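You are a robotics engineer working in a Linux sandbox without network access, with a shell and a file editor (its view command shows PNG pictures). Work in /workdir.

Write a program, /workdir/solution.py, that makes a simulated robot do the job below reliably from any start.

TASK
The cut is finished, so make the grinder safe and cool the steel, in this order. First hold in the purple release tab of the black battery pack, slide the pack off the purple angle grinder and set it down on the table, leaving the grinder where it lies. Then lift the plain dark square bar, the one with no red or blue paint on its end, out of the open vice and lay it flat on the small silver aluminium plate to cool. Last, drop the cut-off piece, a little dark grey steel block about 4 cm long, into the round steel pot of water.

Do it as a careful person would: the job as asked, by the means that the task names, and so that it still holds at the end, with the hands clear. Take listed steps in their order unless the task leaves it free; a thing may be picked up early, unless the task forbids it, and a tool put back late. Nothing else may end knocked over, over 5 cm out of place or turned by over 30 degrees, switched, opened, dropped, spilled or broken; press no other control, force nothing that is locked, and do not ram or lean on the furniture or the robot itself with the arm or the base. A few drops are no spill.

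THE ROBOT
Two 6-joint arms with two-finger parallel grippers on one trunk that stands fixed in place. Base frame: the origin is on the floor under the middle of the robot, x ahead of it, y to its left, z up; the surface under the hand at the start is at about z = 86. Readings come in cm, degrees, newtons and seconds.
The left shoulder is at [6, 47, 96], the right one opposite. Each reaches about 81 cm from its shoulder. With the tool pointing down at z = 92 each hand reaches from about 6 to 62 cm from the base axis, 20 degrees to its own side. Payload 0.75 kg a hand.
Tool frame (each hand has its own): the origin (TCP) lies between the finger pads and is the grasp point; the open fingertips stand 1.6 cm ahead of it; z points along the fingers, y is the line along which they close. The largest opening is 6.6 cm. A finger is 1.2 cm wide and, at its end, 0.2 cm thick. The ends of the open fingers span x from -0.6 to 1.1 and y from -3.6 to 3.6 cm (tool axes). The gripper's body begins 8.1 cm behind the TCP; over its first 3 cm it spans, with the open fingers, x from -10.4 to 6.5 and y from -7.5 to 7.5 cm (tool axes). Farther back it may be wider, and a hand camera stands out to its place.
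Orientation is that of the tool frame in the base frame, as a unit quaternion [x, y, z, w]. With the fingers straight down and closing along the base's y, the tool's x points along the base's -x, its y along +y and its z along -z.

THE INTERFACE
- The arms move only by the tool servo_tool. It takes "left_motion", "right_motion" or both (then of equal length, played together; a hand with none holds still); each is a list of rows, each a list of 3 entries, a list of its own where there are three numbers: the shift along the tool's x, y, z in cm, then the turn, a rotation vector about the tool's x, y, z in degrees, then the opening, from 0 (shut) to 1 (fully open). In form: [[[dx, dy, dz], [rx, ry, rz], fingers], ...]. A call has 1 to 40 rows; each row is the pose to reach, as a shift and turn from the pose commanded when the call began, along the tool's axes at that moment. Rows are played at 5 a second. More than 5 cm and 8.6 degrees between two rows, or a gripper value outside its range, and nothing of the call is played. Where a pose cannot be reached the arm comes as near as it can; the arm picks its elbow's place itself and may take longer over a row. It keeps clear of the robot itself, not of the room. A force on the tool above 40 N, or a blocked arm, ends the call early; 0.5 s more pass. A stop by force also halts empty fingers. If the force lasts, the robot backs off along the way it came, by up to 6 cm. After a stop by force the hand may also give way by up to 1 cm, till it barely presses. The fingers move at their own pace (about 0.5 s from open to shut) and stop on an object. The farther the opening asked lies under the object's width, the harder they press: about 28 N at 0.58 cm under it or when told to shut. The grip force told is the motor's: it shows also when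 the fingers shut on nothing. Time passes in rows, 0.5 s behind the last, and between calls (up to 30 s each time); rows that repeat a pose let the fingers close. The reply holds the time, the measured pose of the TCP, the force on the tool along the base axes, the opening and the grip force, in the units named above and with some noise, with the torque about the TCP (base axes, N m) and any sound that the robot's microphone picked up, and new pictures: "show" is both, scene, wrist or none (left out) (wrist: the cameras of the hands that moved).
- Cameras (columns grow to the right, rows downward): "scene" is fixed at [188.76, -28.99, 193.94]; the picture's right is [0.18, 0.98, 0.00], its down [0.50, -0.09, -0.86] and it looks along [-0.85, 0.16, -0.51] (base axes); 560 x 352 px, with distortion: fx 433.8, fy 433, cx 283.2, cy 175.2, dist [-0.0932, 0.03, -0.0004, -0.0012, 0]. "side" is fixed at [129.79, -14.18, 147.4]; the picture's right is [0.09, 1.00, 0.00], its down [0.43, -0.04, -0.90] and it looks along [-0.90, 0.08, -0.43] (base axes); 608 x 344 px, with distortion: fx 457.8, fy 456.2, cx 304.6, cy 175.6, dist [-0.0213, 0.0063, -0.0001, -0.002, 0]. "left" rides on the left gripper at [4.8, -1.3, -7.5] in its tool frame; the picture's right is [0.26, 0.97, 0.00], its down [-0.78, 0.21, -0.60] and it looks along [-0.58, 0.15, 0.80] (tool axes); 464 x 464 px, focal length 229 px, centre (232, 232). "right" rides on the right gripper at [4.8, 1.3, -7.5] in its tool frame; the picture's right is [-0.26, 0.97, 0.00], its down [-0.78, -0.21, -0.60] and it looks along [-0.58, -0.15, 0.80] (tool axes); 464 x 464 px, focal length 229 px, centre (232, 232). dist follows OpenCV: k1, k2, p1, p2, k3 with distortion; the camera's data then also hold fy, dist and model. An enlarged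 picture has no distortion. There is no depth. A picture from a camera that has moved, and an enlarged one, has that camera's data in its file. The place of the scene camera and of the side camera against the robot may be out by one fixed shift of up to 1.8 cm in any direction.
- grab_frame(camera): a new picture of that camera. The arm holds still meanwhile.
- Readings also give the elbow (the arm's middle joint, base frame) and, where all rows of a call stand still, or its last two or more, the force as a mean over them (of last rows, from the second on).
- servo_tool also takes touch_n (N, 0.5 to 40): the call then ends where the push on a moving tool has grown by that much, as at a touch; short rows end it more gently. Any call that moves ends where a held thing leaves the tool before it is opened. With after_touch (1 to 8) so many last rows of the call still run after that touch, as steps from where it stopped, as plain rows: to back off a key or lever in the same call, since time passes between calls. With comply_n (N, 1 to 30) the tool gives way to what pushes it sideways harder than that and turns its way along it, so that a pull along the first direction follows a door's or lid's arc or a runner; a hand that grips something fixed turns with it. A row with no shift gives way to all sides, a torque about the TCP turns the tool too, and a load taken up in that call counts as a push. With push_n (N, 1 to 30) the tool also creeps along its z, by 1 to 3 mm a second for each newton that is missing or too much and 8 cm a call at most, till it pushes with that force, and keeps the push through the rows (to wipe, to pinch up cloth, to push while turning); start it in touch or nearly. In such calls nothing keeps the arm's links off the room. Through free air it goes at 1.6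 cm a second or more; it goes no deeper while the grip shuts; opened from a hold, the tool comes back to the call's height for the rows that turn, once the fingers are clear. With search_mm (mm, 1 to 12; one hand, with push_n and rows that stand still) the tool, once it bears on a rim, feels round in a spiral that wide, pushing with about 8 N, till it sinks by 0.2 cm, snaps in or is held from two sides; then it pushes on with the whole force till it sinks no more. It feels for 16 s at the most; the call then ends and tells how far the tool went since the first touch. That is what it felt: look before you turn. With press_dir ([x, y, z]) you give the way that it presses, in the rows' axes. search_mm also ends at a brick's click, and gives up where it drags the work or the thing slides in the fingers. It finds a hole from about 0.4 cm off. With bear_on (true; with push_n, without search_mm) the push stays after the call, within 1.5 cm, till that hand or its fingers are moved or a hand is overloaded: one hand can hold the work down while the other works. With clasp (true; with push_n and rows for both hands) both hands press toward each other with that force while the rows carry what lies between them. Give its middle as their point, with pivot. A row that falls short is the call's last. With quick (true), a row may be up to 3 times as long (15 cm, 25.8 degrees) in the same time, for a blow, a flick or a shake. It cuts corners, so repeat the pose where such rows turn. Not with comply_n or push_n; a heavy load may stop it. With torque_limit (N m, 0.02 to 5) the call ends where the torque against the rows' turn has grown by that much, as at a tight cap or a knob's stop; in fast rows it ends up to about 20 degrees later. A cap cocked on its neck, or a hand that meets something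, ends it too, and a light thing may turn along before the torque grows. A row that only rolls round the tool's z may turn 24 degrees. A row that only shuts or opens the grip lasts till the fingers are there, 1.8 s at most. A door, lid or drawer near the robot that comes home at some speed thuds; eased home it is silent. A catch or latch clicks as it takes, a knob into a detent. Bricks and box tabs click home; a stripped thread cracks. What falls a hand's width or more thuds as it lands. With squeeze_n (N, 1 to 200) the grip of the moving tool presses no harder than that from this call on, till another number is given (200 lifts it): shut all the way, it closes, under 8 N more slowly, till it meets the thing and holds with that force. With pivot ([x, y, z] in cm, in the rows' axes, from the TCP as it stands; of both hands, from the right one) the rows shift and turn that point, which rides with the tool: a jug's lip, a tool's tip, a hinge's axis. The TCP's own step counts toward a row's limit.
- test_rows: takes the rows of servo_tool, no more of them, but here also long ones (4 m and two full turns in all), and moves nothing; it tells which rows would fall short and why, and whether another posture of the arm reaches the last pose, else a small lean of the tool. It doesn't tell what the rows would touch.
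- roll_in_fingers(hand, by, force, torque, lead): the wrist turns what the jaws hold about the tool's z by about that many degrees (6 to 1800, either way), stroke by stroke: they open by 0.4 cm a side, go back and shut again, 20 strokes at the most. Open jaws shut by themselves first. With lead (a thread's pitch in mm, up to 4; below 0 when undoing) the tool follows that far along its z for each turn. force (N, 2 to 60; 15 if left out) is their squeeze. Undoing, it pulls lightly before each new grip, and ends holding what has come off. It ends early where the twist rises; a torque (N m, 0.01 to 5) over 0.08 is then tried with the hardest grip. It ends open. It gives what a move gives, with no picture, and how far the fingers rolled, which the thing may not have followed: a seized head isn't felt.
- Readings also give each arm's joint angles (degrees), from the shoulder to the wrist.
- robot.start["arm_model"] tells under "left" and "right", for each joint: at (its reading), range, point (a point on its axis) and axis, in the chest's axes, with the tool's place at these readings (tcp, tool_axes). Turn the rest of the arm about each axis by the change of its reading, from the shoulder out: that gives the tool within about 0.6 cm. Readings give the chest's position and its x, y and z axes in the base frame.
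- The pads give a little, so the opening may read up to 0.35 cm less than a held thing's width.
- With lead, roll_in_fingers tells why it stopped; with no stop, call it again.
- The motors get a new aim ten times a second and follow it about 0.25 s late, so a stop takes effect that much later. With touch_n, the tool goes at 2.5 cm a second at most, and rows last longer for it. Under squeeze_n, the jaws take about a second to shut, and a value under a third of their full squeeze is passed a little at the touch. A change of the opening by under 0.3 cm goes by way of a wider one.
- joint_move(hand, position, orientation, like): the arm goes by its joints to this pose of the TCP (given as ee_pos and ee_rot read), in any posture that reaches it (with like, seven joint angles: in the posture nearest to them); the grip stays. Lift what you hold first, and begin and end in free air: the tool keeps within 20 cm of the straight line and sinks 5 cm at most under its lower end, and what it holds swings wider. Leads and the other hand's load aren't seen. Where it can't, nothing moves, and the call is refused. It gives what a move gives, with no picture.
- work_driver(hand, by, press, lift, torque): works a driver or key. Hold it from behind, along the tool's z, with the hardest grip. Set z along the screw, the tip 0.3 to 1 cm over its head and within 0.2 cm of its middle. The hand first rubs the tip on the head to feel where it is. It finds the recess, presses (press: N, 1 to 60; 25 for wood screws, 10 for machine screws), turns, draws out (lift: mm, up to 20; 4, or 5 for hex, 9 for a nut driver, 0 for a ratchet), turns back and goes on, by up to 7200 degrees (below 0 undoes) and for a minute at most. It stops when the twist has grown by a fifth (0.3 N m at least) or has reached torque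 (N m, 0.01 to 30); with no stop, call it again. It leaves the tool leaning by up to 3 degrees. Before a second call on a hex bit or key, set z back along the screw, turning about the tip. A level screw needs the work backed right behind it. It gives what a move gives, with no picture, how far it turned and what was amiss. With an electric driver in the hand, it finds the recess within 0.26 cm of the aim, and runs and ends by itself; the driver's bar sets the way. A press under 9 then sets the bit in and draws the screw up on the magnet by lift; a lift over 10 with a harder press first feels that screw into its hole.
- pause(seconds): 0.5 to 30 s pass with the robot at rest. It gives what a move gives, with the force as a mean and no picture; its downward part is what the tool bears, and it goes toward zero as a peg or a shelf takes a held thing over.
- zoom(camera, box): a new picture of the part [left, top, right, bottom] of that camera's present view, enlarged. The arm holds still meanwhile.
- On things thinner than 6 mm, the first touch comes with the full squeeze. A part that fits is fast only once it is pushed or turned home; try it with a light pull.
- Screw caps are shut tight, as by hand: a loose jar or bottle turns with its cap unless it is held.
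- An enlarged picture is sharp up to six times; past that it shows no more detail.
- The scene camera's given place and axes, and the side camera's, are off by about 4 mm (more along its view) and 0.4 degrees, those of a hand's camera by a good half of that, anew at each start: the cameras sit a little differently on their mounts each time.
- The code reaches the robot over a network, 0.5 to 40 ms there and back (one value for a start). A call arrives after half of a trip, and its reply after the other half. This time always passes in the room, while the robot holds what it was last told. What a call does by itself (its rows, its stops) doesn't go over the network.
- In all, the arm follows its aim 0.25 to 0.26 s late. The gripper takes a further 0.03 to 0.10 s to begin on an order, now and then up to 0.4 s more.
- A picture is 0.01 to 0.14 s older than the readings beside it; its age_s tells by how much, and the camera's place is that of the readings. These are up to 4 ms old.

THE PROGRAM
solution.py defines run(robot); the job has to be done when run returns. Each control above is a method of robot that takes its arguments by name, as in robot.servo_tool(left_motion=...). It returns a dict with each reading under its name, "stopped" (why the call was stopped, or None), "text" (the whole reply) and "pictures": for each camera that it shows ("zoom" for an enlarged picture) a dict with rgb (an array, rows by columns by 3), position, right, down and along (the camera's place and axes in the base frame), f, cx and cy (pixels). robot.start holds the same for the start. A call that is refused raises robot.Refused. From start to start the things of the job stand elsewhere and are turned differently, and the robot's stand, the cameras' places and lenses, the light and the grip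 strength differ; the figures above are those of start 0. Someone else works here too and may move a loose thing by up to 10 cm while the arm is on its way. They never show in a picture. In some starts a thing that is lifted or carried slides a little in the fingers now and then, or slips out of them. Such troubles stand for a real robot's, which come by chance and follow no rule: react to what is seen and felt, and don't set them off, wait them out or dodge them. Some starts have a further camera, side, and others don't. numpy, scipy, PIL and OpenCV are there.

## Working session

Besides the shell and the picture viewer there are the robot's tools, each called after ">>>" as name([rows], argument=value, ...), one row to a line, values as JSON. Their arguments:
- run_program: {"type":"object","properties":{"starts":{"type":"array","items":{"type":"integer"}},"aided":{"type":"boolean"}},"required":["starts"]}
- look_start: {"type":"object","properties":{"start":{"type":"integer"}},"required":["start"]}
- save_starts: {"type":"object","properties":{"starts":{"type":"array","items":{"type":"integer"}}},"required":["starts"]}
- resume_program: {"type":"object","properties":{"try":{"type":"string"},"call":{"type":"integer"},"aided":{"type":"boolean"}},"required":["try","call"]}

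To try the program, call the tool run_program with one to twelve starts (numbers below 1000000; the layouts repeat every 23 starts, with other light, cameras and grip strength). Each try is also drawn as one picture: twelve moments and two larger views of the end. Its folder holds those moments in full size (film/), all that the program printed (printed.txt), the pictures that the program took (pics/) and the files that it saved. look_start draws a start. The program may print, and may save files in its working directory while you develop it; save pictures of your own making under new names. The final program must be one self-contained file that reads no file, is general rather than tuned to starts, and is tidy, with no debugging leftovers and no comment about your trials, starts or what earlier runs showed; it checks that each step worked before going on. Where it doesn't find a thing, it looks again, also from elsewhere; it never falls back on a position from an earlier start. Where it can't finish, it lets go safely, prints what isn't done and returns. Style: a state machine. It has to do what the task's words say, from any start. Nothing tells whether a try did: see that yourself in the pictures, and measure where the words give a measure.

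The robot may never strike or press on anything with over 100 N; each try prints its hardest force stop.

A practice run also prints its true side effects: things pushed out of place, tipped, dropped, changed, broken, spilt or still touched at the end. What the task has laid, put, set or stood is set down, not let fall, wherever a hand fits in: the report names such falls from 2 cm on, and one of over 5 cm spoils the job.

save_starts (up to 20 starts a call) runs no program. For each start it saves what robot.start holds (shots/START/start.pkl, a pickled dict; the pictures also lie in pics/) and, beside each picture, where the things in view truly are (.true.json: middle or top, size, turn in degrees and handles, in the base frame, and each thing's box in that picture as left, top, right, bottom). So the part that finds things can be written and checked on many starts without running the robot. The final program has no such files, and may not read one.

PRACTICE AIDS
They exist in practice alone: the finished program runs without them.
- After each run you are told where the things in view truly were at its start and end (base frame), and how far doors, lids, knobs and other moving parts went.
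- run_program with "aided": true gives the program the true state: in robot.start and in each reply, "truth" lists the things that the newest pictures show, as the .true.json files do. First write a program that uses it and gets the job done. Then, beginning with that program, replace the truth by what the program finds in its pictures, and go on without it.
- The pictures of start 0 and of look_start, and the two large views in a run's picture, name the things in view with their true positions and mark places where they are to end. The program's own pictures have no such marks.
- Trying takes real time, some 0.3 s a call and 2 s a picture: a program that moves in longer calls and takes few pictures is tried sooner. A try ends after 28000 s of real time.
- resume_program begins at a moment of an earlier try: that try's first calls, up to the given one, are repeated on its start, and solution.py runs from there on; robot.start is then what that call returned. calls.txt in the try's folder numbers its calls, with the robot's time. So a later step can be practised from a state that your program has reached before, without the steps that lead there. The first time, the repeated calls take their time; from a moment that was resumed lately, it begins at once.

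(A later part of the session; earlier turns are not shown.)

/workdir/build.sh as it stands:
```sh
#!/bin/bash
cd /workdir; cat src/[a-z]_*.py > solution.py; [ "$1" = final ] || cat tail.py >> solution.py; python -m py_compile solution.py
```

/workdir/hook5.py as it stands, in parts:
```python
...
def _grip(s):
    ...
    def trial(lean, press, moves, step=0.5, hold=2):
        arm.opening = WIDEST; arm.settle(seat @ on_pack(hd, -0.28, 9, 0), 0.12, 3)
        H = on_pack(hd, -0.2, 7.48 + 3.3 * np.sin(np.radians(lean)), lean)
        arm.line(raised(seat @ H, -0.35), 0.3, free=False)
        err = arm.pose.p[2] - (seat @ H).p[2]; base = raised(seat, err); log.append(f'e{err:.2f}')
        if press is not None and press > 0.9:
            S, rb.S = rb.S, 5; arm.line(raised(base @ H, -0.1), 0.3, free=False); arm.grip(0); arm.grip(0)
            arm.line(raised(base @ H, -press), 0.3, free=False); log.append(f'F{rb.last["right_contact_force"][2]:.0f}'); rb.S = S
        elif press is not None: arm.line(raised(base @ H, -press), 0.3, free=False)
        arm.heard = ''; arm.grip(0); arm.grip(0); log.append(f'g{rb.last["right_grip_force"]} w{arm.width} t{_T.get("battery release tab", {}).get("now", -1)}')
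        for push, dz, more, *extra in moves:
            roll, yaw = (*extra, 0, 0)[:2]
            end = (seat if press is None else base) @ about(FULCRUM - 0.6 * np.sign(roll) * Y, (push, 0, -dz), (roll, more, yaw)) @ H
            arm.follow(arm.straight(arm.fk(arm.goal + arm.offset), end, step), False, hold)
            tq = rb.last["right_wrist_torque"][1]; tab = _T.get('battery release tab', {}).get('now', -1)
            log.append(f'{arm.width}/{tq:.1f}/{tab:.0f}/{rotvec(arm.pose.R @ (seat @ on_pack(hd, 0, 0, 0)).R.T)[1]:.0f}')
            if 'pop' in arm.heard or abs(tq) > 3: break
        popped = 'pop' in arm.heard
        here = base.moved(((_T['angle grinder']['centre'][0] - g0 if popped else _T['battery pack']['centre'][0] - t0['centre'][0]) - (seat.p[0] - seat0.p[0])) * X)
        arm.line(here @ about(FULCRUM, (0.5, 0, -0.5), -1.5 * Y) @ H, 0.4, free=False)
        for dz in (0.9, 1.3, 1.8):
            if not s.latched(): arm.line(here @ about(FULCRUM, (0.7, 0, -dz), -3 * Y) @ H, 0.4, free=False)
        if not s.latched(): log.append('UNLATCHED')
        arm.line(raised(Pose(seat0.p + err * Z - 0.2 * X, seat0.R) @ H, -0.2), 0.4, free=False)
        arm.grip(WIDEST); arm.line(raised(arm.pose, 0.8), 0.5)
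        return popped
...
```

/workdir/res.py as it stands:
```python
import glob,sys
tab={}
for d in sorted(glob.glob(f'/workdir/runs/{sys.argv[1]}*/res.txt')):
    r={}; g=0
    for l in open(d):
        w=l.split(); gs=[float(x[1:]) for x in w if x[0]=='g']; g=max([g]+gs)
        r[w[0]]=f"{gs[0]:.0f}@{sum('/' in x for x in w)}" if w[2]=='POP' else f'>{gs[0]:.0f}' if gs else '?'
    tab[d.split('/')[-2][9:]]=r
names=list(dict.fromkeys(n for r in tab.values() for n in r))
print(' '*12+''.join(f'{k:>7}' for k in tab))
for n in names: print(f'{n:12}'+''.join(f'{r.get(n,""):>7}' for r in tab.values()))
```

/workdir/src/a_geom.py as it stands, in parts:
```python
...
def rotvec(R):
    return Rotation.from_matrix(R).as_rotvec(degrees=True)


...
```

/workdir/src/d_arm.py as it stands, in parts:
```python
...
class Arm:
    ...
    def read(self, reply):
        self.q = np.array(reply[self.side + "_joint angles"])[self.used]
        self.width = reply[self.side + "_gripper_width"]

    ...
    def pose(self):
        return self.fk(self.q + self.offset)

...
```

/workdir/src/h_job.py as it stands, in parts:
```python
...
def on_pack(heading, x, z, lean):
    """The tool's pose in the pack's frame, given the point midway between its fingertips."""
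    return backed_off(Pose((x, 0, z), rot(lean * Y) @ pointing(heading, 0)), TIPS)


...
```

>>> run_program(starts=[220,2,16], aided=true)

```text
start 220: the program ran to its end; ended at 464 s after 255 calls; force stops 0; side effects: none; picture: runs/053_start220/film.png
truly, at the start (base frame, cm): angle grinder middle [52.4, -24.7, 90.8], turned 0.0 degrees; square steel bar middle [47.6, 2.5, 95.1], turned 90.0 degrees; aluminium coupon middle [58.5, 34.2, 86.2], turned 68.0 degrees; steel sample middle [36.0, 9.5, 86.6], turned 161.0 degrees; quench pot middle [33.0, 0.0, 92.5], turned 90.0 degrees; battery release tab middle [35.5, -20.5, 96.2], turned to -0.0 degrees (shut 0.0, open 14.0); battery pack middle [38.3, -20.5, 92.1], turned 0.0 degrees; vice jaw middle [54.0, 0.0, 92.5], slid to 3.0 (shut 0.0, open 3.2)
truly, at the end (base frame, cm): angle grinder middle [52.7, -25.1, 90.8], turned 0.0 degrees; square steel bar middle [47.6, 2.5, 95.1], turned 90.0 degrees; aluminium coupon middle [58.5, 34.2, 86.2], turned 68.0 degrees; steel sample middle [36.0, 9.5, 86.6], turned 161.0 degrees; quench pot middle [33.0, 0.0, 92.5], turned 90.0 degrees; battery release tab middle [35.8, -21.0, 96.2], turned to -0.0 degrees (shut 0.0, open 14.0); battery pack middle [38.6, -21.0, 92.1], turned 1.0 degrees; vice jaw middle [54.0, 0.0, 92.5], slid to 3.0 (shut 0.0, open 3.2); cut-off disc middle [65.7, -20.8, 94.3], turned to 0.0 degrees (shut 0.0, open 360.0); vice screw handle middle [65.0, 0.0, 91.6], turned to 2700.0 degrees (shut 0.0, open 2880.0); ear defenders middle [40.0, 70.0, 90.1], turned 90.0 degrees
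truly, parts that move: battery release tab turns from 0 (shut) to 14 (open) degrees: -0 at the start, -0 to 14 on the way, -0 at the end; vice jaw slides from 0 (shut) to 32 (open) mm: 30 at the start, 30 to 30 on the way, 30 at the end; grinder switch slides from 0 (shut) to 12 (open) mm: 0 at the start, 0 to 0 on the way, 0 at the end; cut-off disc turns from 0 (shut) to 360 (open) degrees: 0 at the start, 0 to 0 on the way, 0 at the end; vice screw handle turns from 0 (shut) to 2880 (open) degrees: 2700 at the start, 2700 to 2700 on the way, 2700 at the end

start 2: the program ran to its end; ended at 464 s after 242 calls; force stops 0; side effects: none; picture: runs/053_start2/film.png
truly, at the start (base frame, cm): angle grinder middle [52.4, -29.7, 90.8], turned 0.0 degrees; square steel bar middle [47.6, -2.5, 95.1], turned 90.0 degrees; aluminium coupon middle [42.8, 28.5, 86.2], turned -66.0 degrees; steel sample middle [39.0, 14.8, 86.6], turned 155.0 degrees; quench pot middle [33.0, -5.0, 92.5], turned 90.0 degrees; battery release tab middle [35.5, -25.5, 96.2], turned to -0.0 degrees (shut 0.0, open 14.0); battery pack middle [38.3, -25.5, 92.1], turned 0.0 degrees; vice jaw middle [54.0, -5.0, 92.5], slid to 3.0 (shut 0.0, open 3.2)
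truly, at the end (base frame, cm): angle grinder middle [53.0, -30.2, 90.8], turned 1.0 degrees; square steel bar middle [47.6, -2.5, 95.1], turned 90.0 degrees; aluminium coupon middle [42.8, 28.5, 86.2], turned -66.0 degrees; steel sample middle [39.0, 14.8, 86.6], turned 155.0 degrees; quench pot middle [33.0, -5.0, 92.5], turned 90.0 degrees; battery release tab middle [36.1, -26.3, 96.2], turned to -0.0 degrees (shut 0.0, open 14.0); battery pack middle [38.8, -26.2, 92.1], turned 2.0 degrees; vice jaw middle [54.0, -5.0, 92.5], slid to 3.0 (shut 0.0, open 3.2); cut-off disc middle [66.0, -25.8, 94.3], turned to -0.0 degrees (shut 0.0, open 360.0); vice screw handle middle [65.0, -5.0, 91.6], turned to 2700.0 degrees (shut 0.0, open 2880.0); ear defenders middle [40.0, 65.0, 90.1], turned 90.0 degrees
truly, parts that move: battery release tab turns from 0 (shut) to 14 (open) degrees: -0 at the start, -0 to 14 on the way, -0 at the end; vice jaw slides from 0 (shut) to 32 (open) mm: 30 at the start, 30 to 30 on the way, 30 at the end; grinder switch slides from 0 (shut) to 12 (open) mm: 0 at the start, 0 to 0 on the way, 0 at the end; cut-off disc turns from 0 (shut) to 360 (open) degrees: 0 at the start, 0 to 0 on the way, -0 at the end; vice screw handle turns from 0 (shut) to 2880 (open) degrees: 2700 at the start, 2700 to 2700 on the way, 2700 at the end

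start 16: the program ran to its end; ended at 425 s after 225 calls; force stops 0; side effects: none; picture: runs/053_start16/film.png
truly, at the start (base frame, cm): angle grinder middle [52.4, -19.7, 90.8], turned 0.0 degrees; square steel bar middle [47.6, 7.5, 95.1], turned 90.0 degrees; aluminium coupon middle [45.1, 37.1, 86.2], turned -103.0 degrees; steel sample middle [29.2, 22.2, 86.6], turned -120.0 degrees; quench pot middle [33.0, 5.0, 92.5], turned 90.0 degrees; battery release tab middle [35.5, -15.5, 96.2], turned to -0.0 degrees (shut 0.0, open 14.0); battery pack middle [38.3, -15.5, 92.1], turned 0.0 degrees; vice jaw middle [54.0, 5.0, 92.5], slid to 3.0 (shut 0.0, open 3.2); grinder switch middle [54.6, -18.9, 89.6], slid to 0.0 (shut 0.0, open 1.2); cut-off disc middle [65.4, -15.5, 94.3], turned to 0.0 degrees (shut 0.0, open 360.0)
truly, at the end (base frame, cm): angle grinder middle [52.7, -20.2, 90.8], turned 0.0 degrees; square steel bar middle [47.6, 7.5, 95.1], turned 90.0 degrees; aluminium coupon middle [45.1, 37.1, 86.2], turned -103.0 degrees; steel sample middle [29.2, 22.2, 86.6], turned -120.0 degrees; quench pot middle [33.0, 5.0, 92.5], turned 90.0 degrees; battery release tab middle [35.7, -16.3, 96.2], turned to -0.0 degrees (shut 0.0, open 14.0); battery pack middle [38.5, -16.1, 92.1], turned 4.0 degrees; vice jaw middle [54.0, 5.0, 92.5], slid to 3.0 (shut 0.0, open 3.2); cut-off disc middle [65.7, -16.0, 94.3], turned to -0.0 degrees (shut 0.0, open 360.0); vice screw handle middle [65.0, 5.0, 91.6], turned to 2700.0 degrees (shut 0.0, open 2880.0); ear defenders middle [40.0, 75.0, 90.1], turned 90.0 degrees
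truly, parts that move: battery release tab turns from 0 (shut) to 14 (open) degrees: -0 at the start, -0 to 14 on the way, -0 at the end; vice jaw slides from 0 (shut) to 32 (open) mm: 30 at the start, 30 to 30 on the way, 30 at the end; grinder switch slides from 0 (shut) to 12 (open) mm: 0 at the start, 0 to 0 on the way, 0 at the end; cut-off disc turns from 0 (shut) to 360 (open) degrees: 0 at the start, 0 to 0 on the way, -0 at the end; vice screw handle turns from 0 (shut) to 2880 (open) degrees: 2700 at the start, 2700 to 2700 on the way, 2700 at the end
```

```bash
cd /workdir && python res.py 053; for s in 220 2; do sed 's/\[.*//' runs/053_start$s/res.txt | cut -c1-170; done; grep -A12 "line 2[3-5] " runs/053_start220/out.txt | head -14 | cut -c1-130
```

```text
                 16      2    220
pre            25@1   20@2    >21
prelift         >24    >20    >20
roll+           >26    >21    >21
roll-           >25    >21    >21
heavy          15@3   21@2   20@3
wiggle          >25    >21    >21
yaw            25@3    >21    >21
pre 16 - e0.41 F32 g14.3 w5.41 t14.0 5.54/-1.6/14/10 5.63/-1.6/14/14 5.72/-1.5/14/16 
pre 200 - e0.40 F28 g21.2 w5.39 t14.0 5.49/-1.6/14/10 5.62/-1.7/14/14 5.68/-1.7/14/16 
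prelift 16 - e0.45 F30 g14.6 w5.41 t14.0 5.55/-1.1/14/12 5.64/-1.2/14/15 5.7/-1.3/14/16 
prelift 200 - e0.42 F28 g20.2 w5.41 t14.0 5.53/-1.2/14/11 5.66/-1.3/14/14 5.65/-1.4/14/16 
roll+ 16 - e0.48 g13.6 w5.47 t14.0 5.42/-0.5/14/8 5.53/-0.4/14/11 5.62/-1.2/14/13 5.71/-1.1/14/17 
roll+ 200 - e0.43 g21.0 w5.41 t14.0 5.42/-0.7/14/8 5.53/-1.1/14/11 5.61/-1.0/14/14 5.73/-1.6/14/17 
roll- 16 - e0.46 g14.3 w5.43 t14.0 5.43/-0.5/14/8 5.54/-0.7/14/11 5.63/-0.9/14/14 5.7/-1.3/14/17 
roll- 200 - e0.40 g21.3 w5.41 t14.0 5.42/-0.8/14/8 5.52/-1.2/14/11 5.64/-1.3/14/14 5.7/-1.5/14/16 
heavy 16 - e0.44 F27 g13.3 w5.41 t14.0 5.41/-1.0/14/7 5.5/-1.5/14/10 5.59/-1.7/14/13 5.67/-1.3/14/16 
heavy 200 POP e0.44 F15 g20.3 w5.4 t14.0 5.4/-1.3/14/7 5.48/-1.6/14/10 5.56/-0.7/14/14 
wiggle 16 - e0.47 g13.8 w5.41 t14.0 5.44/-0.6/14/8 5.6/-1.4/14/13 5.63/-0.4/14/14 5.68/-0.7/14/15 5.69/-0.5/14/16 5.72/-0.7/14/17 
wiggle 200 - e0.48 g21.0 w5.42 t14.0 5.46/-0.7/14/8 5.6/-1.5/14/13 5.62/-0.4/14/14 5.65/-1.2/14/15 5.72/-0.1/14/16 5.73/-0.7/14/17 
yaw 16 - e0.45 g14.2 w5.45 t14.0 5.47/-0.4/14/8 5.52/-1.2/14/11 5.66/-1.5/14/14 5.79/-1.2/14/17 
yaw 200 - e0.48 g20.6 w5.42 t14.0 5.43/-0.8/14/8 5.51/-1.5/14/11 5.66/-1.5/14/14 5.79/-1.2/14/17 
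pre 16 - e0.06 F32 g14.1 w5.43 t14.0 5.49/-1.7/14/10 5.64/-1.6/14/13 5.71/-1.8/14/16 
pre 200 POP e0.08 F30 g20.4 w5.41 t14.0 5.51/-1.7/14/10 5.56/-0.5/14/14 
prelift 16 - e0.10 F26 g13.4 w5.39 t14.0 5.56/-1.0/14/11 5.58/-1.2/14/14 5.66/-1.3/14/16 
prelift 200 - e0.10 F31 g20.4 w5.42 t14.0 5.54/-1.4/14/12 5.64/-1.4/14/15 5.7/-1.5/14/16 
roll+ 16 - e0.12 g14.4 w5.47 t14.0 5.47/-0.7/14/8 5.53/-1.0/14/11 5.64/-1.4/14/14 5.75/-1.5/14/17 
roll+ 200 - e0.13 g20.8 w5.41 t14.0 5.45/-1.0/14/8 5.53/-1.6/14/11 5.65/-1.6/14/14 5.74/-1.6/14/17 
roll- 16 - e0.08 g14.2 w5.44 t14.0 5.46/-0.7/14/8 5.55/-0.9/14/11 5.63/-1.2/14/13 5.74/-1.0/14/16 
roll- 200 - e0.05 g21.3 w5.44 t14.0 5.46/-1.0/14/8 5.51/-1.4/14/11 5.64/-1.4/14/13 5.74/-1.0/14/16 
heavy 16 - e0.10 F28 g14.1 w5.46 t14.0 5.46/-1.4/14/7 5.49/-1.7/14/10 5.61/-1.9/14/13 5.7/-0.6/14/16 
heavy 200 POP e0.14 F24 g20.9 w5.44 t14.0 5.44/-1.4/14/7 5.45/-0.8/14/11 
wiggle 16 - e0.08 g15.1 w5.44 t14.0 5.45/-0.6/14/8 5.61/-1.5/14/12 5.61/-0.3/14/14 5.67/-1.0/14/14 5.69/-0.5/14/16 5.76/-0.6/14/17 
wiggle 200 - e0.06 g20.8 w5.44 t14.0 5.45/-1.0/14/8 5.6/-1.6/14/12 5.63/-0.4/14/14 5.67/-0.9/14/14 5.69/-0.1/14/16 5.76/-0.8/14/17 
yaw 16 - e0.06 g14.6 w5.45 t14.0 5.45/-0.6/14/8 5.53/-1.4/14/11 5.66/-1.4/14/14 5.81/-1.2/14/16 
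yaw 200 - e0.12 g20.8 w5.41 t14.0 5.46/-1.0/14/8 5.54/-1.5/14/11 5.64/-1.6/14/13 5.78/-1.2/14/16 
      line 23 [ 37.92 -20.3   97.45] err [-0.11 -0.11 -0.06] [-0.38 -0.12  0.34] F [1.4 2.8 6. ] w 6.61
      line 24 [ 37.92 -20.3   97.45] err [-0.02 -0.09 -0.2 ] [-0.35  0.3   0.08] F [-12.6  -9.5  -5. ] w 6.61
      line 25 [ 37.92 -20.3   97.45] err [-0.01  0.05 -0.06] [ 0.19  0.11 -0.09] F [ 2.6  1.6 -4.6] w 6.61
      line 26 [ 38.23 -20.3   96.02] err [-0.04 -0.02  0.76] [ 0.39 -0.7  -0.37] F [-15.3 -11.3   7.2] w 6.45
      line 27 [ 38.23 -20.3   96.68] err [-0.06  0.    0.42] [ 0.36 -0.47 -0.33] F [-3.9 -3.  -6.6] w 6.60
      grip 0 5.75
      grip 0 5.74
   ! 30 None click
      line 30 [ 38.23 -20.3   95.28] err [ 0.17 -0.    1.41] [ 0.58 -1.08 -0.29] F [ 4.3  3.9 31.5] w 5.55
      grip 0 5.41
      grip 0 5.41
      line 36 [ 38.88 -20.31  96.21] err [-0.26  0.22  0.58] [ 0.77 -0.32 -0.05] F [11.1 11.9  7.7] w 5.45
      line 37 [ 38.03 -20.3   96.58] err [ 0.25 -0.04  0.18] [ 0.26 -1.1   0.2 ] F [15.9 10.6 -2.3] w 5.45
      grip 6.60 6.61
```

```bash
cd /workdir && python - <<'E'
s=open('hook5.py').read()
s=s.replace("log.append(f'{arm.width}/{tq:.1f}/{tab:.0f}/{rotvec(arm.pose.R @ (seat @ on_pack(hd, 0, 0, 0)).R.T)[1]:.0f}')",
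"F = rb.last['right_contact_force']; log.append(f'{tq:.1f}/{F[0]:.0f},{F[1]:.0f},{F[2]:.0f}={np.linalg.norm(F):.0f}/{_T[\"angle grinder\"][\"centre\"][0] - g1:.1f}')")
s=s.replace("        arm.heard = '';","        g1 = _T['angle grinder']['centre'][0]; arm.heard = '';")
s=s.replace("if press is not None and press > 0.9:","if press is not None and press > 1.0:")
open('hook5.py','w').write(s)
E
./build.sh && cat hook5.py >> solution.py && cat >> solution.py <<'E'
SQUEEZES = (14, 18, 200)
def ramp(pushes, dz, leans): return [(p, dz, l) for p, l in zip(pushes, leans)]
METHODS = {'h1.3': (8, 1.0, ramp((1.5, 1.8, 2, 2.2), 1.3, (0, 3, 6, 9))),
  'h1.3p': (8, 1.3, ramp((1.5, 1.8, 2, 2.2), 1.3, (0, 3, 6, 9))),
  'h.7': (8, .7, ramp((1.2, 1.6, 2, 2.4), .7, (0, 3, 6, 9))),
  'h1.8p': (8, 1.6, ramp((1.5, 2, 2.4, 2.8), 1.8, (0, 3, 6, 9))),
  'once': (8, 1.3, [(1.0, 1.3, 0), (2.6, 1.3, 8)], 0.5),
  'quick': (8, 1.3, [(1.0, 1.3, 0), (2.6, 1.3, 8)], 2.0)}
E
python -m py_compile solution.py
```

```text
(no output)
```

>>> run_program(starts=[220,2,44], aided=true)

```text
start 220: the program ran to its end; ended at 386 s after 216 calls; force stops 0; side effects: battery a release is still touched; picture: runs/054_start220/film.png
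truly, at the start (base frame, cm): angle grinder middle [52.4, -24.7, 90.8], turned 0.0 degrees; square steel bar middle [47.6, 2.5, 95.1], turned 90.0 degrees; aluminium coupon middle [58.5, 34.2, 86.2], turned 68.0 degrees; steel sample middle [36.0, 9.5, 86.6], turned 161.0 degrees; quench pot middle [33.0, 0.0, 92.5], turned 90.0 degrees; battery release tab middle [35.5, -20.5, 96.2], turned to -0.0 degrees (shut 0.0, open 14.0); battery pack middle [38.3, -20.5, 92.1], turned 0.0 degrees; vice jaw middle [54.0, 0.0, 92.5], slid to 3.0 (shut 0.0, open 3.2)
truly, at the end (base frame, cm): angle grinder middle [54.2, -25.0, 90.8], turned -2.0 degrees; square steel bar middle [47.6, 2.5, 95.1], turned 90.0 degrees; aluminium coupon middle [58.5, 34.2, 86.2], turned 68.0 degrees; steel sample middle [36.0, 9.5, 86.6], turned 161.0 degrees; quench pot middle [33.0, 0.0, 92.5], turned 90.0 degrees; battery release tab middle [34.8, -20.5, 96.3], turned to -0.0 degrees (shut 0.0, open 14.0); battery pack middle [37.5, -20.6, 92.2], turned -1.0 degrees; vice jaw middle [54.0, 0.0, 92.5], slid to 3.0 (shut 0.0, open 3.2); cut-off disc middle [67.4, -21.2, 94.3], turned to -0.0 degrees (shut 0.0, open 360.0); vice screw handle middle [65.0, 0.0, 91.6], turned to 2700.0 degrees (shut 0.0, open 2880.0); ear defenders middle [40.0, 70.0, 90.1], turned 90.0 degrees
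truly, parts that move: battery release tab turns from 0 (shut) to 14 (open) degrees: -0 at the start, -0 to 14 on the way, -0 at the end; vice jaw slides from 0 (shut) to 32 (open) mm: 30 at the start, 30 to 30 on the way, 30 at the end; grinder switch slides from 0 (shut) to 12 (open) mm: 0 at the start, 0 to 0 on the way, 0 at the end; cut-off disc turns from 0 (shut) to 360 (open) degrees: 0 at the start, 0 to 0 on the way, -0 at the end; vice screw handle turns from 0 (shut) to 2880 (open) degrees: 2700 at the start, 2700 to 2700 on the way, 2700 at the end

start 2: the program ran to its end; ended at 400 s after 207 calls; force stops 0; side effects: none; picture: runs/054_start2/film.png
truly, at the start (base frame, cm): angle grinder middle [52.4, -29.7, 90.8], turned 0.0 degrees; square steel bar middle [47.6, -2.5, 95.1], turned 90.0 degrees; aluminium coupon middle [42.8, 28.5, 86.2], turned -66.0 degrees; steel sample middle [39.0, 14.8, 86.6], turned 155.0 degrees; quench pot middle [33.0, -5.0, 92.5], turned 90.0 degrees; battery release tab middle [35.5, -25.5, 96.2], turned to -0.0 degrees (shut 0.0, open 14.0); battery pack middle [38.3, -25.5, 92.1], turned 0.0 degrees; vice jaw middle [54.0, -5.0, 92.5], slid to 3.0 (shut 0.0, open 3.2)
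truly, at the end (base frame, cm): angle grinder middle [52.7, -30.4, 90.8], turned -1.0 degrees; square steel bar middle [47.6, -2.5, 95.1], turned 90.0 degrees; aluminium coupon middle [42.8, 28.5, 86.2], turned -66.0 degrees; steel sample middle [39.0, 14.8, 86.6], turned 155.0 degrees; quench pot middle [33.0, -5.0, 92.5], turned 90.0 degrees; battery release tab middle [35.8, -26.1, 96.2], turned to -0.0 degrees (shut 0.0, open 14.0); battery pack middle [38.6, -26.1, 92.1], turned 0.0 degrees; vice jaw middle [54.0, -5.0, 92.5], slid to 3.0 (shut 0.0, open 3.2); cut-off disc middle [65.7, -26.4, 94.3], turned to -0.0 degrees (shut 0.0, open 360.0); vice screw handle middle [65.0, -5.0, 91.6], turned to 2700.0 degrees (shut 0.0, open 2880.0); ear defenders middle [40.0, 65.0, 90.1], turned 90.0 degrees
truly, parts that move: battery release tab turns from 0 (shut) to 14 (open) degrees: -0 at the start, -0 to 14 on the way, -0 at the end; vice jaw slides from 0 (shut) to 32 (open) mm: 30 at the start, 30 to 30 on the way, 30 at the end; grinder switch slides from 0 (shut) to 12 (open) mm: 0 at the start, 0 to 0 on the way, 0 at the end; cut-off disc turns from 0 (shut) to 360 (open) degrees: 0 at the start, 0 to 0 on the way, -0 at the end; vice screw handle turns from 0 (shut) to 2880 (open) degrees: 2700 at the start, 2700 to 2700 on the way, 2700 at the end

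start 44: the program ran to its end; ended at 244 s after 132 calls; force stops 0; side effects: none; picture: runs/054_start44/film.png
truly, at the start (base frame, cm): angle grinder middle [52.4, -34.7, 90.8], turned 0.0 degrees; square steel bar middle [47.6, -7.5, 95.1], turned 90.0 degrees; aluminium coupon middle [55.7, 25.1, 86.2], turned -6.0 degrees; steel sample middle [33.0, 0.0, 86.6], turned 162.0 degrees; quench pot middle [33.0, -10.0, 92.5], turned 90.0 degrees; battery release tab middle [35.5, -30.5, 96.2], turned to -0.0 degrees (shut 0.0, open 14.0); battery pack middle [38.3, -30.5, 92.1], turned 0.0 degrees; ear defenders middle [40.0, 60.0, 90.1], turned 90.0 degrees; vice jaw middle [54.0, -10.0, 92.5], slid to 3.0 (shut 0.0, open 3.2)
truly, at the end (base frame, cm): angle grinder middle [52.5, -35.2, 90.8], turned -1.0 degrees; square steel bar middle [47.6, -7.5, 95.1], turned 90.0 degrees; aluminium coupon middle [55.7, 25.1, 86.2], turned -6.0 degrees; steel sample middle [33.0, 0.0, 86.6], turned 162.0 degrees; quench pot middle [33.0, -10.0, 92.5], turned 90.0 degrees; battery release tab middle [35.6, -30.8, 96.2], turned to -0.0 degrees (shut 0.0, open 14.0); battery pack middle [38.4, -30.8, 92.1], turned 0.0 degrees; vice jaw middle [54.0, -10.0, 92.5], slid to 3.0 (shut 0.0, open 3.2); cut-off disc middle [65.6, -31.2, 94.3], turned to 0.0 degrees (shut 0.0, open 360.0); ear defenders middle [40.0, 60.0, 90.1], turned 90.0 degrees; vice screw handle middle [65.0, -10.0, 91.6], turned to 2700.0 degrees (shut 0.0, open 2880.0)
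truly, parts that move: battery release tab turns from 0 (shut) to 14 (open) degrees: -0 at the start, -0 to 14 on the way, -0 at the end; vice jaw slides from 0 (shut) to 32 (open) mm: 30 at the start, 30 to 30 on the way, 30 at the end; cut-off disc turns from 0 (shut) to 360 (open) degrees: 0 at the start, 0 to 0 on the way, 0 at the end; vice screw handle turns from 0 (shut) to 2880 (open) degrees: 2700 at the start, 2700 to 2700 on the way, 2700 at the end; grinder switch slides from 0 (shut) to 12 (open) mm: 0 at the start, 0 to 0 on the way, 0 at the end
```

```bash
cd /workdir && python res.py 054; for s in 220 2 44; do sed 's/\[.*//; s/ w5[^ ]* t14.0//' runs/054_start$s/res.txt | cut -c1-170; echo; done
```

```text
                  2    220     44
h1.3           16@3   16@4   14@4
h1.3p          16@3   21@3   14@4
h.7            16@3   21@3   12@3
h1.8p          16@3   16@3   17@2
once           16@2   16@2   14@2
quick          16@2          14@2
h1.3 14 - e0.47 g11.0 w5.42 t13.6 -0.8/-25,-13,10=30/0.7 -1.4/-24,-12,9=28/1.0 -1.5/-24,-11,8=28/1.2 -1.7/-25,-10,8=28/1.4 
h1.3 18 POP e0.42 g16.3 -0.8/-26,-12,10=31/0.7 -1.6/-24,-12,8=28/1.0 -1.8/-25,-11,8=28/1.2 -0.8/-20,-8,10=24/1.4 
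h1.3p 14 - e0.39 F24 g12.4 -1.1/-25,-12,10=30/0.8 -1.2/-22,-8,11=26/1.1 -1.6/-24,-10,10=28/1.4 -1.7/-26,-10,8=29/1.6 
h1.3p 18 - e0.44 F26 g16.6 -1.2/-25,-12,9=29/0.8 -1.6/-25,-11,9=29/1.1 -1.8/-26,-11,8=30/1.4 -2.0/-27,-11,9=30/1.6 
h1.3p 200 POP e0.45 F25 g20.8 -1.3/-24,-12,9=28/0.7 -1.7/-22,-9,8=25/1.1 -0.7/-21,-10,10=26/1.2 
h.7 14 - e0.42 g11.2 w5.47 t12.9 -0.9/-23,-11,3=26/0.3 -1.3/-23,-11,2=26/0.8 -1.4/-23,-10,3=26/1.2 -1.1/-25,-11,3=28/1.7 
h.7 18 - e0.44 g16.5 -1.0/-23,-12,1=26/0.4 -1.5/-24,-10,2=26/0.8 -1.6/-25,-11,1=28/1.3 -1.3/-23,-10,0=25/1.7 
h.7 200 POP e0.41 g21.2 -0.6/-20,-9,7=23/0.5 -1.6/-24,-10,4=26/0.9 -0.6/-23,-11,5=26/0.9 
h1.8p 14 - e0.41 F25 g12.7 -0.8/-26,-14,12=32/0.8 -1.2/-19,-6,14=24/1.3 -1.6/-26,-11,12=30/1.6 -1.2/-24,-9,12=28/2.1 
h1.8p 18 POP e0.40 F29 g16.2 -1.1/-27,-14,14=33/0.8 -1.7/-29,-14,13=34/1.2 -0.8/-26,-14,15=33/1.5 
once 14 - e0.46 stopped in row 7 (right hand): the held thing left the tool; 
once 18 POP e0.43 F25 g16.4 -1.3/-24,-14,9=29/0.4 -0.7/-27,-12,10=31/1.4 UNLATCHED 

h1.3 14 - e0.08 g12.1 -0.9/-25,-9,10=28/0.9 -1.6/-25,-7,9=27/1.3 -1.7/-25,-8,11=29/1.6 -1.4/-26,-7,10=29/1.8 
h1.3 18 POP e0.08 g15.7 -1.1/-24,-9,9=27/1.0 -1.8/-25,-7,8=27/1.5 -0.8/-22,-6,9=24/1.7 
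h1.3p 14 - e0.11 F25 g11.7 -1.3/-24,-7,8=26/1.1 -1.6/-23,-8,7=25/1.5 -1.7/-24,-8,8=27/1.8 -1.7/-25,-6,7=26/1.9 
h1.3p 18 POP e0.06 F28 g16.2 -1.2/-25,-8,9=28/1.2 -1.8/-25,-8,9=27/1.6 -0.8/-22,-7,10=25/1.8 
h.7 14 - e0.07 g12.1 -1.0/-23,-8,3=24/0.6 -1.3/-20,-6,3=21/1.2 -1.4/-24,-8,1=25/1.6 -1.1/-23,-7,1=24/2.1 
h.7 18 POP e0.10 g16.3 -1.1/-22,-8,1=24/0.7 -1.5/-24,-7,-0=25/1.2 -0.8/-19,-6,2=20/1.6 
h1.8p 14 - e0.07 F29 g12.0 -1.2/-27,-8,14=31/1.0 -1.7/-26,-8,11=30/1.6 -1.8/-27,-8,10=30/2.0 -1.9/-27,-8,10=30/2.5 
h1.8p 18 POP e0.11 F28 g15.8 -1.3/-27,-8,12=30/0.9 -1.8/-26,-8,11=29/1.5 -0.8/-27,-8,13=31/1.6 
once 14 - e0.05 F26 g12.9 -1.3/-24,-8,10=27/0.6 -1.5/-24,-7,8=26/2.2 
once 18 POP e0.08 F25 g15.8 -1.2/-23,-9,8=26/0.5 -0.7/-25,-7,9=28/1.7 
quick 14 - e0.08 F26 g11.7 -1.3/-24,-9,8=27/0.6 -1.3/-20,-5,8=22/2.3 
quick 18 POP e0.10 F25 g16.4 -1.3/-23,-8,6=25/0.6 -0.7/-23,-8,8=26/1.9 

h1.3 14 POP e0.17 g13.9 -1.2/-25,-7,12=28/0.8 -1.6/-21,-4,13=25/1.4 -1.9/-26,-6,12=29/1.5 -0.8/-22,-4,13=26/1.8 
h1.3p 14 POP e0.14 F27 g14.2 -1.5/-23,-6,9=25/1.0 -1.7/-24,-6,9=26/1.3 -1.8/-25,-6,10=27/1.5 -0.8/-24,-5,12=27/1.6 
h.7 14 POP e0.14 g11.8 w5.43 t13.6 -1.0/-22,-5,5=23/0.5 -1.4/-22,-5,4=23/1.0 -0.6/-22,-6,5=24/1.3 
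h1.8p 14 - e0.13 F32 g11.9 -0.8/-29,-7,18=35/0.9 -1.7/-28,-6,14=32/1.6 -1.5/-22,-4,17=28/2.0 -2.1/-26,-5,13=30/2.5 
h1.8p 18 POP e0.09 F33 g16.9 -1.1/-28,-7,18=34/0.9 -0.9/-28,-8,18=34/1.3 
once 14 POP e0.13 F24 g13.6 -1.1/-25,-7,10=28/0.4 -0.7/-26,-5,13=30/1.6 
quick 14 POP e0.13 F26 g14.2 -1.5/-24,-6,10=27/0.5 -0.7/-27,-7,12=31/1.8 
```

```bash
cd /workdir && ls && cat build.sh && md5sum final_043.py solution.py && wc -l src/*.py && cat src/h_job.py
```

```text
__pycache__
arm0.py
brief.py
build.sh
calib.py
dev.py
dumptruth.py
e1.py
e10.py
e11.py
e12.py
e13.py
e14.py
e15.py
e2.py
e3.py
e4.py
e5.py
e6.py
e7.py
e8.py
e9.py
errmodel.py
exp.sh
explib.py
final_043.py
fingers.py
fit0.pkl
fit1.pkl
fitdev.py
fitdims.py
fitgive.py
hook1.py
hook2.py
hook3.py
hook4.py
hook5.py
kin.py
lib.py
mk15.py
model0.py
mont.py
off.py
pics
reach.py
rect.py
replay.py
res.py
runs
sfm.py
shots
showlog.py
solution.py
src
src_bak_040
src_bak_041
start0
sub.py
t1.py
t10.py
t10a.txt
t10b.txt
t11.py
t12.py
t13.py
t14.py
t15.py
t16.py
t17.py
t18.py
t19.py
t2.py
t3.py
t4.py
t5.py
t6.py
t7.py
t8.py
t9.py
tail.py
tau.py
tr.py
v
#!/bin/bash
cd /workdir; cat src/[a-z]_*.py > solution.py; [ "$1" = final ] || cat tail.py >> solution.py; python -m py_compile solution.py
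51b3ddde49b6e8892116c0e0ea9db0f7  final_043.py
c8e23edd7e029dbe87e126d77deb1d39  solution.py
  175 src/a_geom.py
   85 src/b_things.py
  183 src/c_vision.py
  189 src/d_arm.py
  255 src/e_world.py
  184 src/f_plan.py
  206 src/g_look.py
  340 src/h_job.py
 1617 total
# ---------------------------------------------------------------- the job

def on_pack(heading, x, z, lean):
    """The tool's pose in the pack's frame, given the point midway between its fingertips."""
    return backed_off(Pose((x, 0, z), rot(lean * Y) @ pointing(heading, 0)), TIPS)


def about(point, shift, turn):
    """A turn about a point, and a shift."""
    return Pose(point).moved(shift, turn) @ ~Pose(point)


class Job:
    """A state machine: each state is a method that does its part, checks it and gives the next state."""

    ATTEMPTS = 8

    def __init__(self, robot):
        self.robot = robot
        self.world = World({side: Arm(robot, side) for side in ("left", "right")})
        self.plan = Planner(self.world)
        self.eyes = Lookout(robot, self.world, self.plan)
        self.steps = [("the grinder, the vice and the pot are not all found", self.survey),
                      ("the pack is not off the grinder and set down on the table", self.find_pack),
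                      ("the bar is not laid on the plate", self.find_bar),
                      ("the piece is not in the pot", self.find_piece)]
        self.grip = None          # the grip in use
        self.failed = []          # the tool's poses for the grips that were begun since the last good one
        self.refuge = None        # the pose at which the load can safely be left
        self.resume = None        # the state that goes on with that load
        self.heading = None       # which way round the hand takes the pack
        self.spot = None          # where the pack is to stand
        self.piece_carried = False
        self.released = None      # where the piece was let go

    def run(self):
        state, entered = self.survey, Counter()
        while state:
            entered[len(self.steps), state] += 1
            if entered[len(self.steps), state] > self.ATTEMPTS:
                state = {self.give_up: self.finish, self.finish: None}.get(state, self.give_up)
                continue
            try:
                state = state()
            except Exception as trouble:          # whatever it is, the hand must not be left with its load
                print(f"{state.__name__}: {trouble}")
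                if state not in (self.give_up, self.finish):
                    state = self.give_up if isinstance(trouble, Lost) else self.recover
        for step, _ in self.steps:
            print("Not done:", step)

    def next_step(self):
        del self.steps[0]
        return self.steps[0][1] if self.steps else self.finish

    def survey(self):
        """Places what the fixed cameras show; the large things must be known, so that the arms can keep clear."""
        large = ["grinder with pack", "vice", "pot"]
        self.eyes.survey(large, ["bar", "plate", "piece"])
        for name in large:
            if name not in self.world:
                self.eyes.find(name)
        return self.next_step()

    # ---- taking hold and letting go

    def approach(self, name, arm, poses, within, wide=False):
        """Nears a thing through these poses, with a look at each; gives its small shift, or None if it has moved."""
        was, shift = self.world[name], Pose()
        for pose in poses:
            (self.eyes.go if pose is poses[0] else Arm.line)(arm, shift @ pose)
            self.eyes.look(arm, was.p if wide else None)
            plain = self.eyes.firm(name, wary=pose is poses[0])
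            if not plain and not self.eyes.sees(name):
                raise Trouble(f"the {name} is no longer there")
            now, period = self.world[name], KINDS[name].period
            turn = wrap(now.yaw - was.yaw, period) if period else 0
            if np.linalg.norm(now.p - was.p) > within or abs(turn) > 6 or not (plain or self.eyes.firm(name)):
                arm.line(shift @ poses[0])
                self.eyes.views = []
                return None
            shift = about(was.p, now.p - was.p, turn * Z)
        return shift

    def shut_on(self, name, at, slack):
        arm = self.grip.arm
        arm.grip(0)
        if abs(arm.width - self.grip.span) > slack:
            raise Trouble(f"the fingers shut to {arm.width:.1f} cm, which is no proper grip on the {name}")
        arm.load, self.refuge, self.failed = (name, ~self.grip.hold), at, []
        self.world.forget(name)

    def holding(self):
        return bool(self.grip and self.grip.arm.load) and self.grip.arm.width > self.grip.span - 0.7

    def check_load(self):
        if not self.holding():
            raise Trouble("the load has left the fingers")

    def let_go(self, floor=0.0):
        """Opens the fingers, notes where their load is to be looked for, and draws the hand up."""
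        arm = self.grip.arm
        if arm.load:
            name, pose = arm.load[0], arm.pose @ arm.load[1]
            self.world.put(name, placed(*pose.p[:2], TABLE + floor, pose.yaw))
            if not self.holding():
                self.world.forget(name)
        arm.grip(self.grip.opening)
        arm.load, self.resume, self.eyes.views = None, None, []
        way = arm.straight(arm.pose, backed_off(arm.pose, 5), 0.8)
        if way and arm.pose.p[2] < TABLE + 16:
            arm.follow(way)

    def set_down(self, pose, floor=0.0):
        self.check_load()
        self.grip.arm.lower(pose)
        self.let_go(floor)

    def take_stick(self, name, slant, delivery, then):
        """Grips the bar or the piece and lifts it; False if it is seen to have moved on the way there."""
        for _ in range(3):
            grip = self.plan.stick_grip(name, self.eyes.nearest(self.world[name].p), slant, delivery, self.failed)
            if not grip:
                raise Trouble(f"there is no way to grip the {name}")
            if not self.eyes.study(grip.arm, self.world[name].p):
                break
        self.grip, arm, at = grip, grip.arm, self.world[name]
        arm.opening = grip.opening
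        self.failed.append(at @ grip.hold)
        shift = self.approach(name, arm, [backed_off(at @ grip.hold, by) for by in (HOVER, 3)], 1.0)
        if not shift:
            return False
        pose = shift @ at @ grip.hold
        arm.settle(backed_off(pose, 3))
        arm.line(pose, 0.5)
        arm.settle(pose, 0.25, 1)
        if np.linalg.norm(arm.pose.p - pose.p) > 0.7:
            raise Trouble(f"the fingers did not get round the {name}")
        self.shut_on(name, shift @ at, 0.45)
        self.resume = then
        arm.line(raised(arm.pose, 3), 0.5)
        self.check_load()
        arm.line(backed_off(arm.pose, 4))
        return True

    def carry_over(self, name, planned, short_of):
        """Brings the load to the plate or the pot; gives the pose to leave it at, or None if that has moved."""
        self.eyes.find(name)
        _, pose = planned()
        if not pose:
            raise Trouble(f"there is no way to bring the load to the {name}")
        shift = self.approach(name, self.grip.arm, [short_of(pose, by) for by in (HOVER, 2.5)], 1.5, wide=True)
        return shift and shift @ pose

    # ---- the pack

    def standing_pack(self):
        """The pack's pose on the grinder, and the name of the thing by which that is known."""
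        if "pack" in self.world:
            return self.world["pack"], "pack"
        return self.world["grinder with pack"] @ PACK_SEAT, "grinder with pack"

    def find_pack(self):
        if "grinder" in self.world:
            return self.check_pack
        self.eyes.find("grinder with pack")
        return self.plan_pack

    def plan_pack(self):
        seat, _ = self.standing_pack()
        for arm, heading in product(self.eyes.nearest(seat.p), (90, -90)):
            grip = Grip(arm, on_pack(heading, -0.2, 8.05, 10), 5.5, WIDEST)
            if self.plan.strain(arm, [raised(seat @ grip.hold, up) for up in (0, 10)]) < BARRED:
                self.eyes.study(arm, seat.p)
                self.grip, self.heading, self.spot = grip, heading, self.plan.pack_spot(grip, seat, self.eyes.views)
                if self.spot:
                    return self.grip_pack
        raise Trouble("there is no way to take the pack off and set it down")

    def grip_pack(self):
        """Sets one fingertip on the grinder's foot and the other behind the tab, then pinches the tab in."""
        arm, (seat, name) = self.grip.arm, self.standing_pack()
        arm.opening = WIDEST
        shift = self.approach(name, arm, [seat @ on_pack(self.heading, -0.28, height, 0) for height in (17, 12)], 1.5)
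        if not shift:
            return self.find_pack
        seat = shift @ seat
        arm.settle(seat @ on_pack(self.heading, -0.28, 11.3, 0), 0.12, 4)
        astride = seat @ on_pack(self.heading, -0.28, 9, 0)
        arm.line(astride, 0.5)
        if arm.pose.p[2] > astride.p[2] + 0.5:
            raise Trouble("a finger has met the top of the pack")
        arm.line(raised(seat @ self.grip.hold, -0.35), 0.3, free=False)
        self.shut_on("pack", seat, 0.25)
        if name in self.world:
            self.world.put("grinder", self.world[name])
            self.world.forget(name)
        self.resume = self.free_pack
        return self.free_pack

    def latched(self):
        """The pack pops as it comes free and snaps as it latches."""
        return self.grip.arm.heard.rfind("pop") <= self.grip.arm.heard.rfind("snap")

    def free_pack(self):
        """Levers the pack over its detent; the front fingertip holds the grinder down, and a push adds to the grip."""
        levers = [about(FULCRUM, (push, 0, -0.55), lean * Y) for push in (0.7, 1.3) for lean in range(0, 13, 3)]
        while self.latched():
            if not levers:
                self.resume = None
                raise Trouble("the pack does not come free")
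            self.grip.arm.line(self.refuge @ levers.pop(0) @ self.grip.hold, 0.5, free=False)
        self.resume = self.slide_pack
        return self.slide_pack

    def slide_pack(self):
        arm = self.grip.arm
        arm.line(raised(self.refuge @ self.grip.hold, 3), 0.3)
        self.check_load()
        self.eyes.look(arm, self.refuge.p)
        tiltings = [self.world["grinder"] @ about(15 * X, 0, tilt * Y) for tilt in (0, 3, 4, 5, 6)]
        lying, *tipped = (self.world.share(self.eyes.views, "grinder", pose) for pose in tiltings)
        if self.latched() or max(tipped) > lying + 0.05:
            arm.heard, self.resume = "", None
            raise Trouble("the pack still hangs on the grinder")
        arm.line(raised(self.refuge @ self.grip.hold, 9.5), 0.6)
        self.refuge, self.resume = self.spot, self.set_pack
        return self.set_pack

    def set_pack(self):
        arm, pose = self.grip.arm, self.spot @ self.grip.hold
        arm.line(Pose((*pose.p[:2], arm.pose.p[2]), pose.R))
        arm.line(raised(pose, 3))
        self.set_down(pose)
        return self.check_pack

    def check_pack(self):
        try:
            self.eyes.find("pack", looks=3)
        except Lost:
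            print("The pack is off the grinder, but is not seen on the table")
            return self.next_step()
        self.eyes.find("grinder")
        pack, seat = self.world["pack"], self.world["grinder"] @ PACK_SEAT
        on_grinder = np.linalg.norm(pack.p - seat.p) < 4 or pack.p[2] > TABLE + 0.3
        return self.plan_pack if on_grinder and pack.R[2, 2] > 0.5 else self.next_step()

    # ---- the bar

    def find_bar(self):
        self.eyes.find("plate")
        self.eyes.find("bar")
        return self.grip_bar

    def grip_bar(self):
        return self.lay_bar if self.take_stick("bar", 35, self.plan.laying, self.lay_bar) else self.find_bar

    def lay_bar(self):
        pose = self.carry_over("plate", lambda: self.plan.laying(self.grip, self.eyes.views), raised)
        if not pose:
            return self.lay_bar
        self.set_down(pose, FLOORS["plate"])
        return self.check_bar

    def check_bar(self):
        self.eyes.find("bar")
        self.eyes.find("plate")
        off = (~self.world["plate"])(self.world["bar"].p)
        if np.any(np.abs(off[:2]) > KINDS["plate"].size[:2] / 4):
            raise Trouble("the bar does not lie over the middle of the plate")
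        return self.next_step()

    # ---- the piece

    def find_piece(self):
        if "pot" not in self.world:
            self.eyes.find("pot")
        if self.piece_carried:
            return self.check_piece
        self.eyes.find("piece")
        return self.grip_piece

    def grip_piece(self):
        dropping = lru_cache(self.plan.dropping)
        taken = self.take_stick("piece", 0, lambda grip: dropping(grip.arm, grip.span), self.drop_piece)
        return self.drop_piece if taken else self.find_piece

    def drop_piece(self):
        self.grip, self.piece_carried = self.grip._replace(opening=self.grip.span + 1.2), True
        pose = self.carry_over("pot", lambda: self.plan.dropping(self.grip.arm, self.grip.span), backed_off)
        if not pose:
            return self.drop_piece
        self.grip.arm.line(pose)
        self.check_load()
        self.released = self.grip.arm.pose.p
        self.let_go()
        return self.check_piece

    def check_piece(self):
        if self.eyes.sees_in_pot():
            return self.next_step()
        if self.released is not None and np.linalg.norm((self.released - self.world["pot"].p)[:2]) < 3:
            print("The piece was let go inside the pot, but does not show under the water")
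            return self.next_step()
        self.eyes.find("piece")
        self.piece_carried = False
        return self.grip_piece

    # ---- when things go wrong, and the end

    def leave_load(self):
        """Sets down whatever the hand still holds, and frees the hand."""
        if not self.holding():
            return self.let_go()
        arm, pose = self.grip.arm, self.refuge @ self.grip.hold
        if np.linalg.norm((arm.pose.p - pose.p)[:2]) > 2:
            self.eyes.go(arm, raised(pose, 3))
        self.set_down(pose, self.refuge.p[2] - TABLE)

    def recover(self):
        """Goes on with a load that is still held; otherwise takes the step up again from its beginning."""
        self.eyes.views = []
        if self.holding() and self.resume:
            return self.resume
        if self.grip:
            self.leave_load()
        return self.steps[0][1]

    def give_up(self):
        if self.grip:
            self.leave_load()
        return self.finish

    def finish(self):
        for arm in self.eyes.arms:
            self.eyes.park(arm)


def run(robot):
    Job(robot).run()
```

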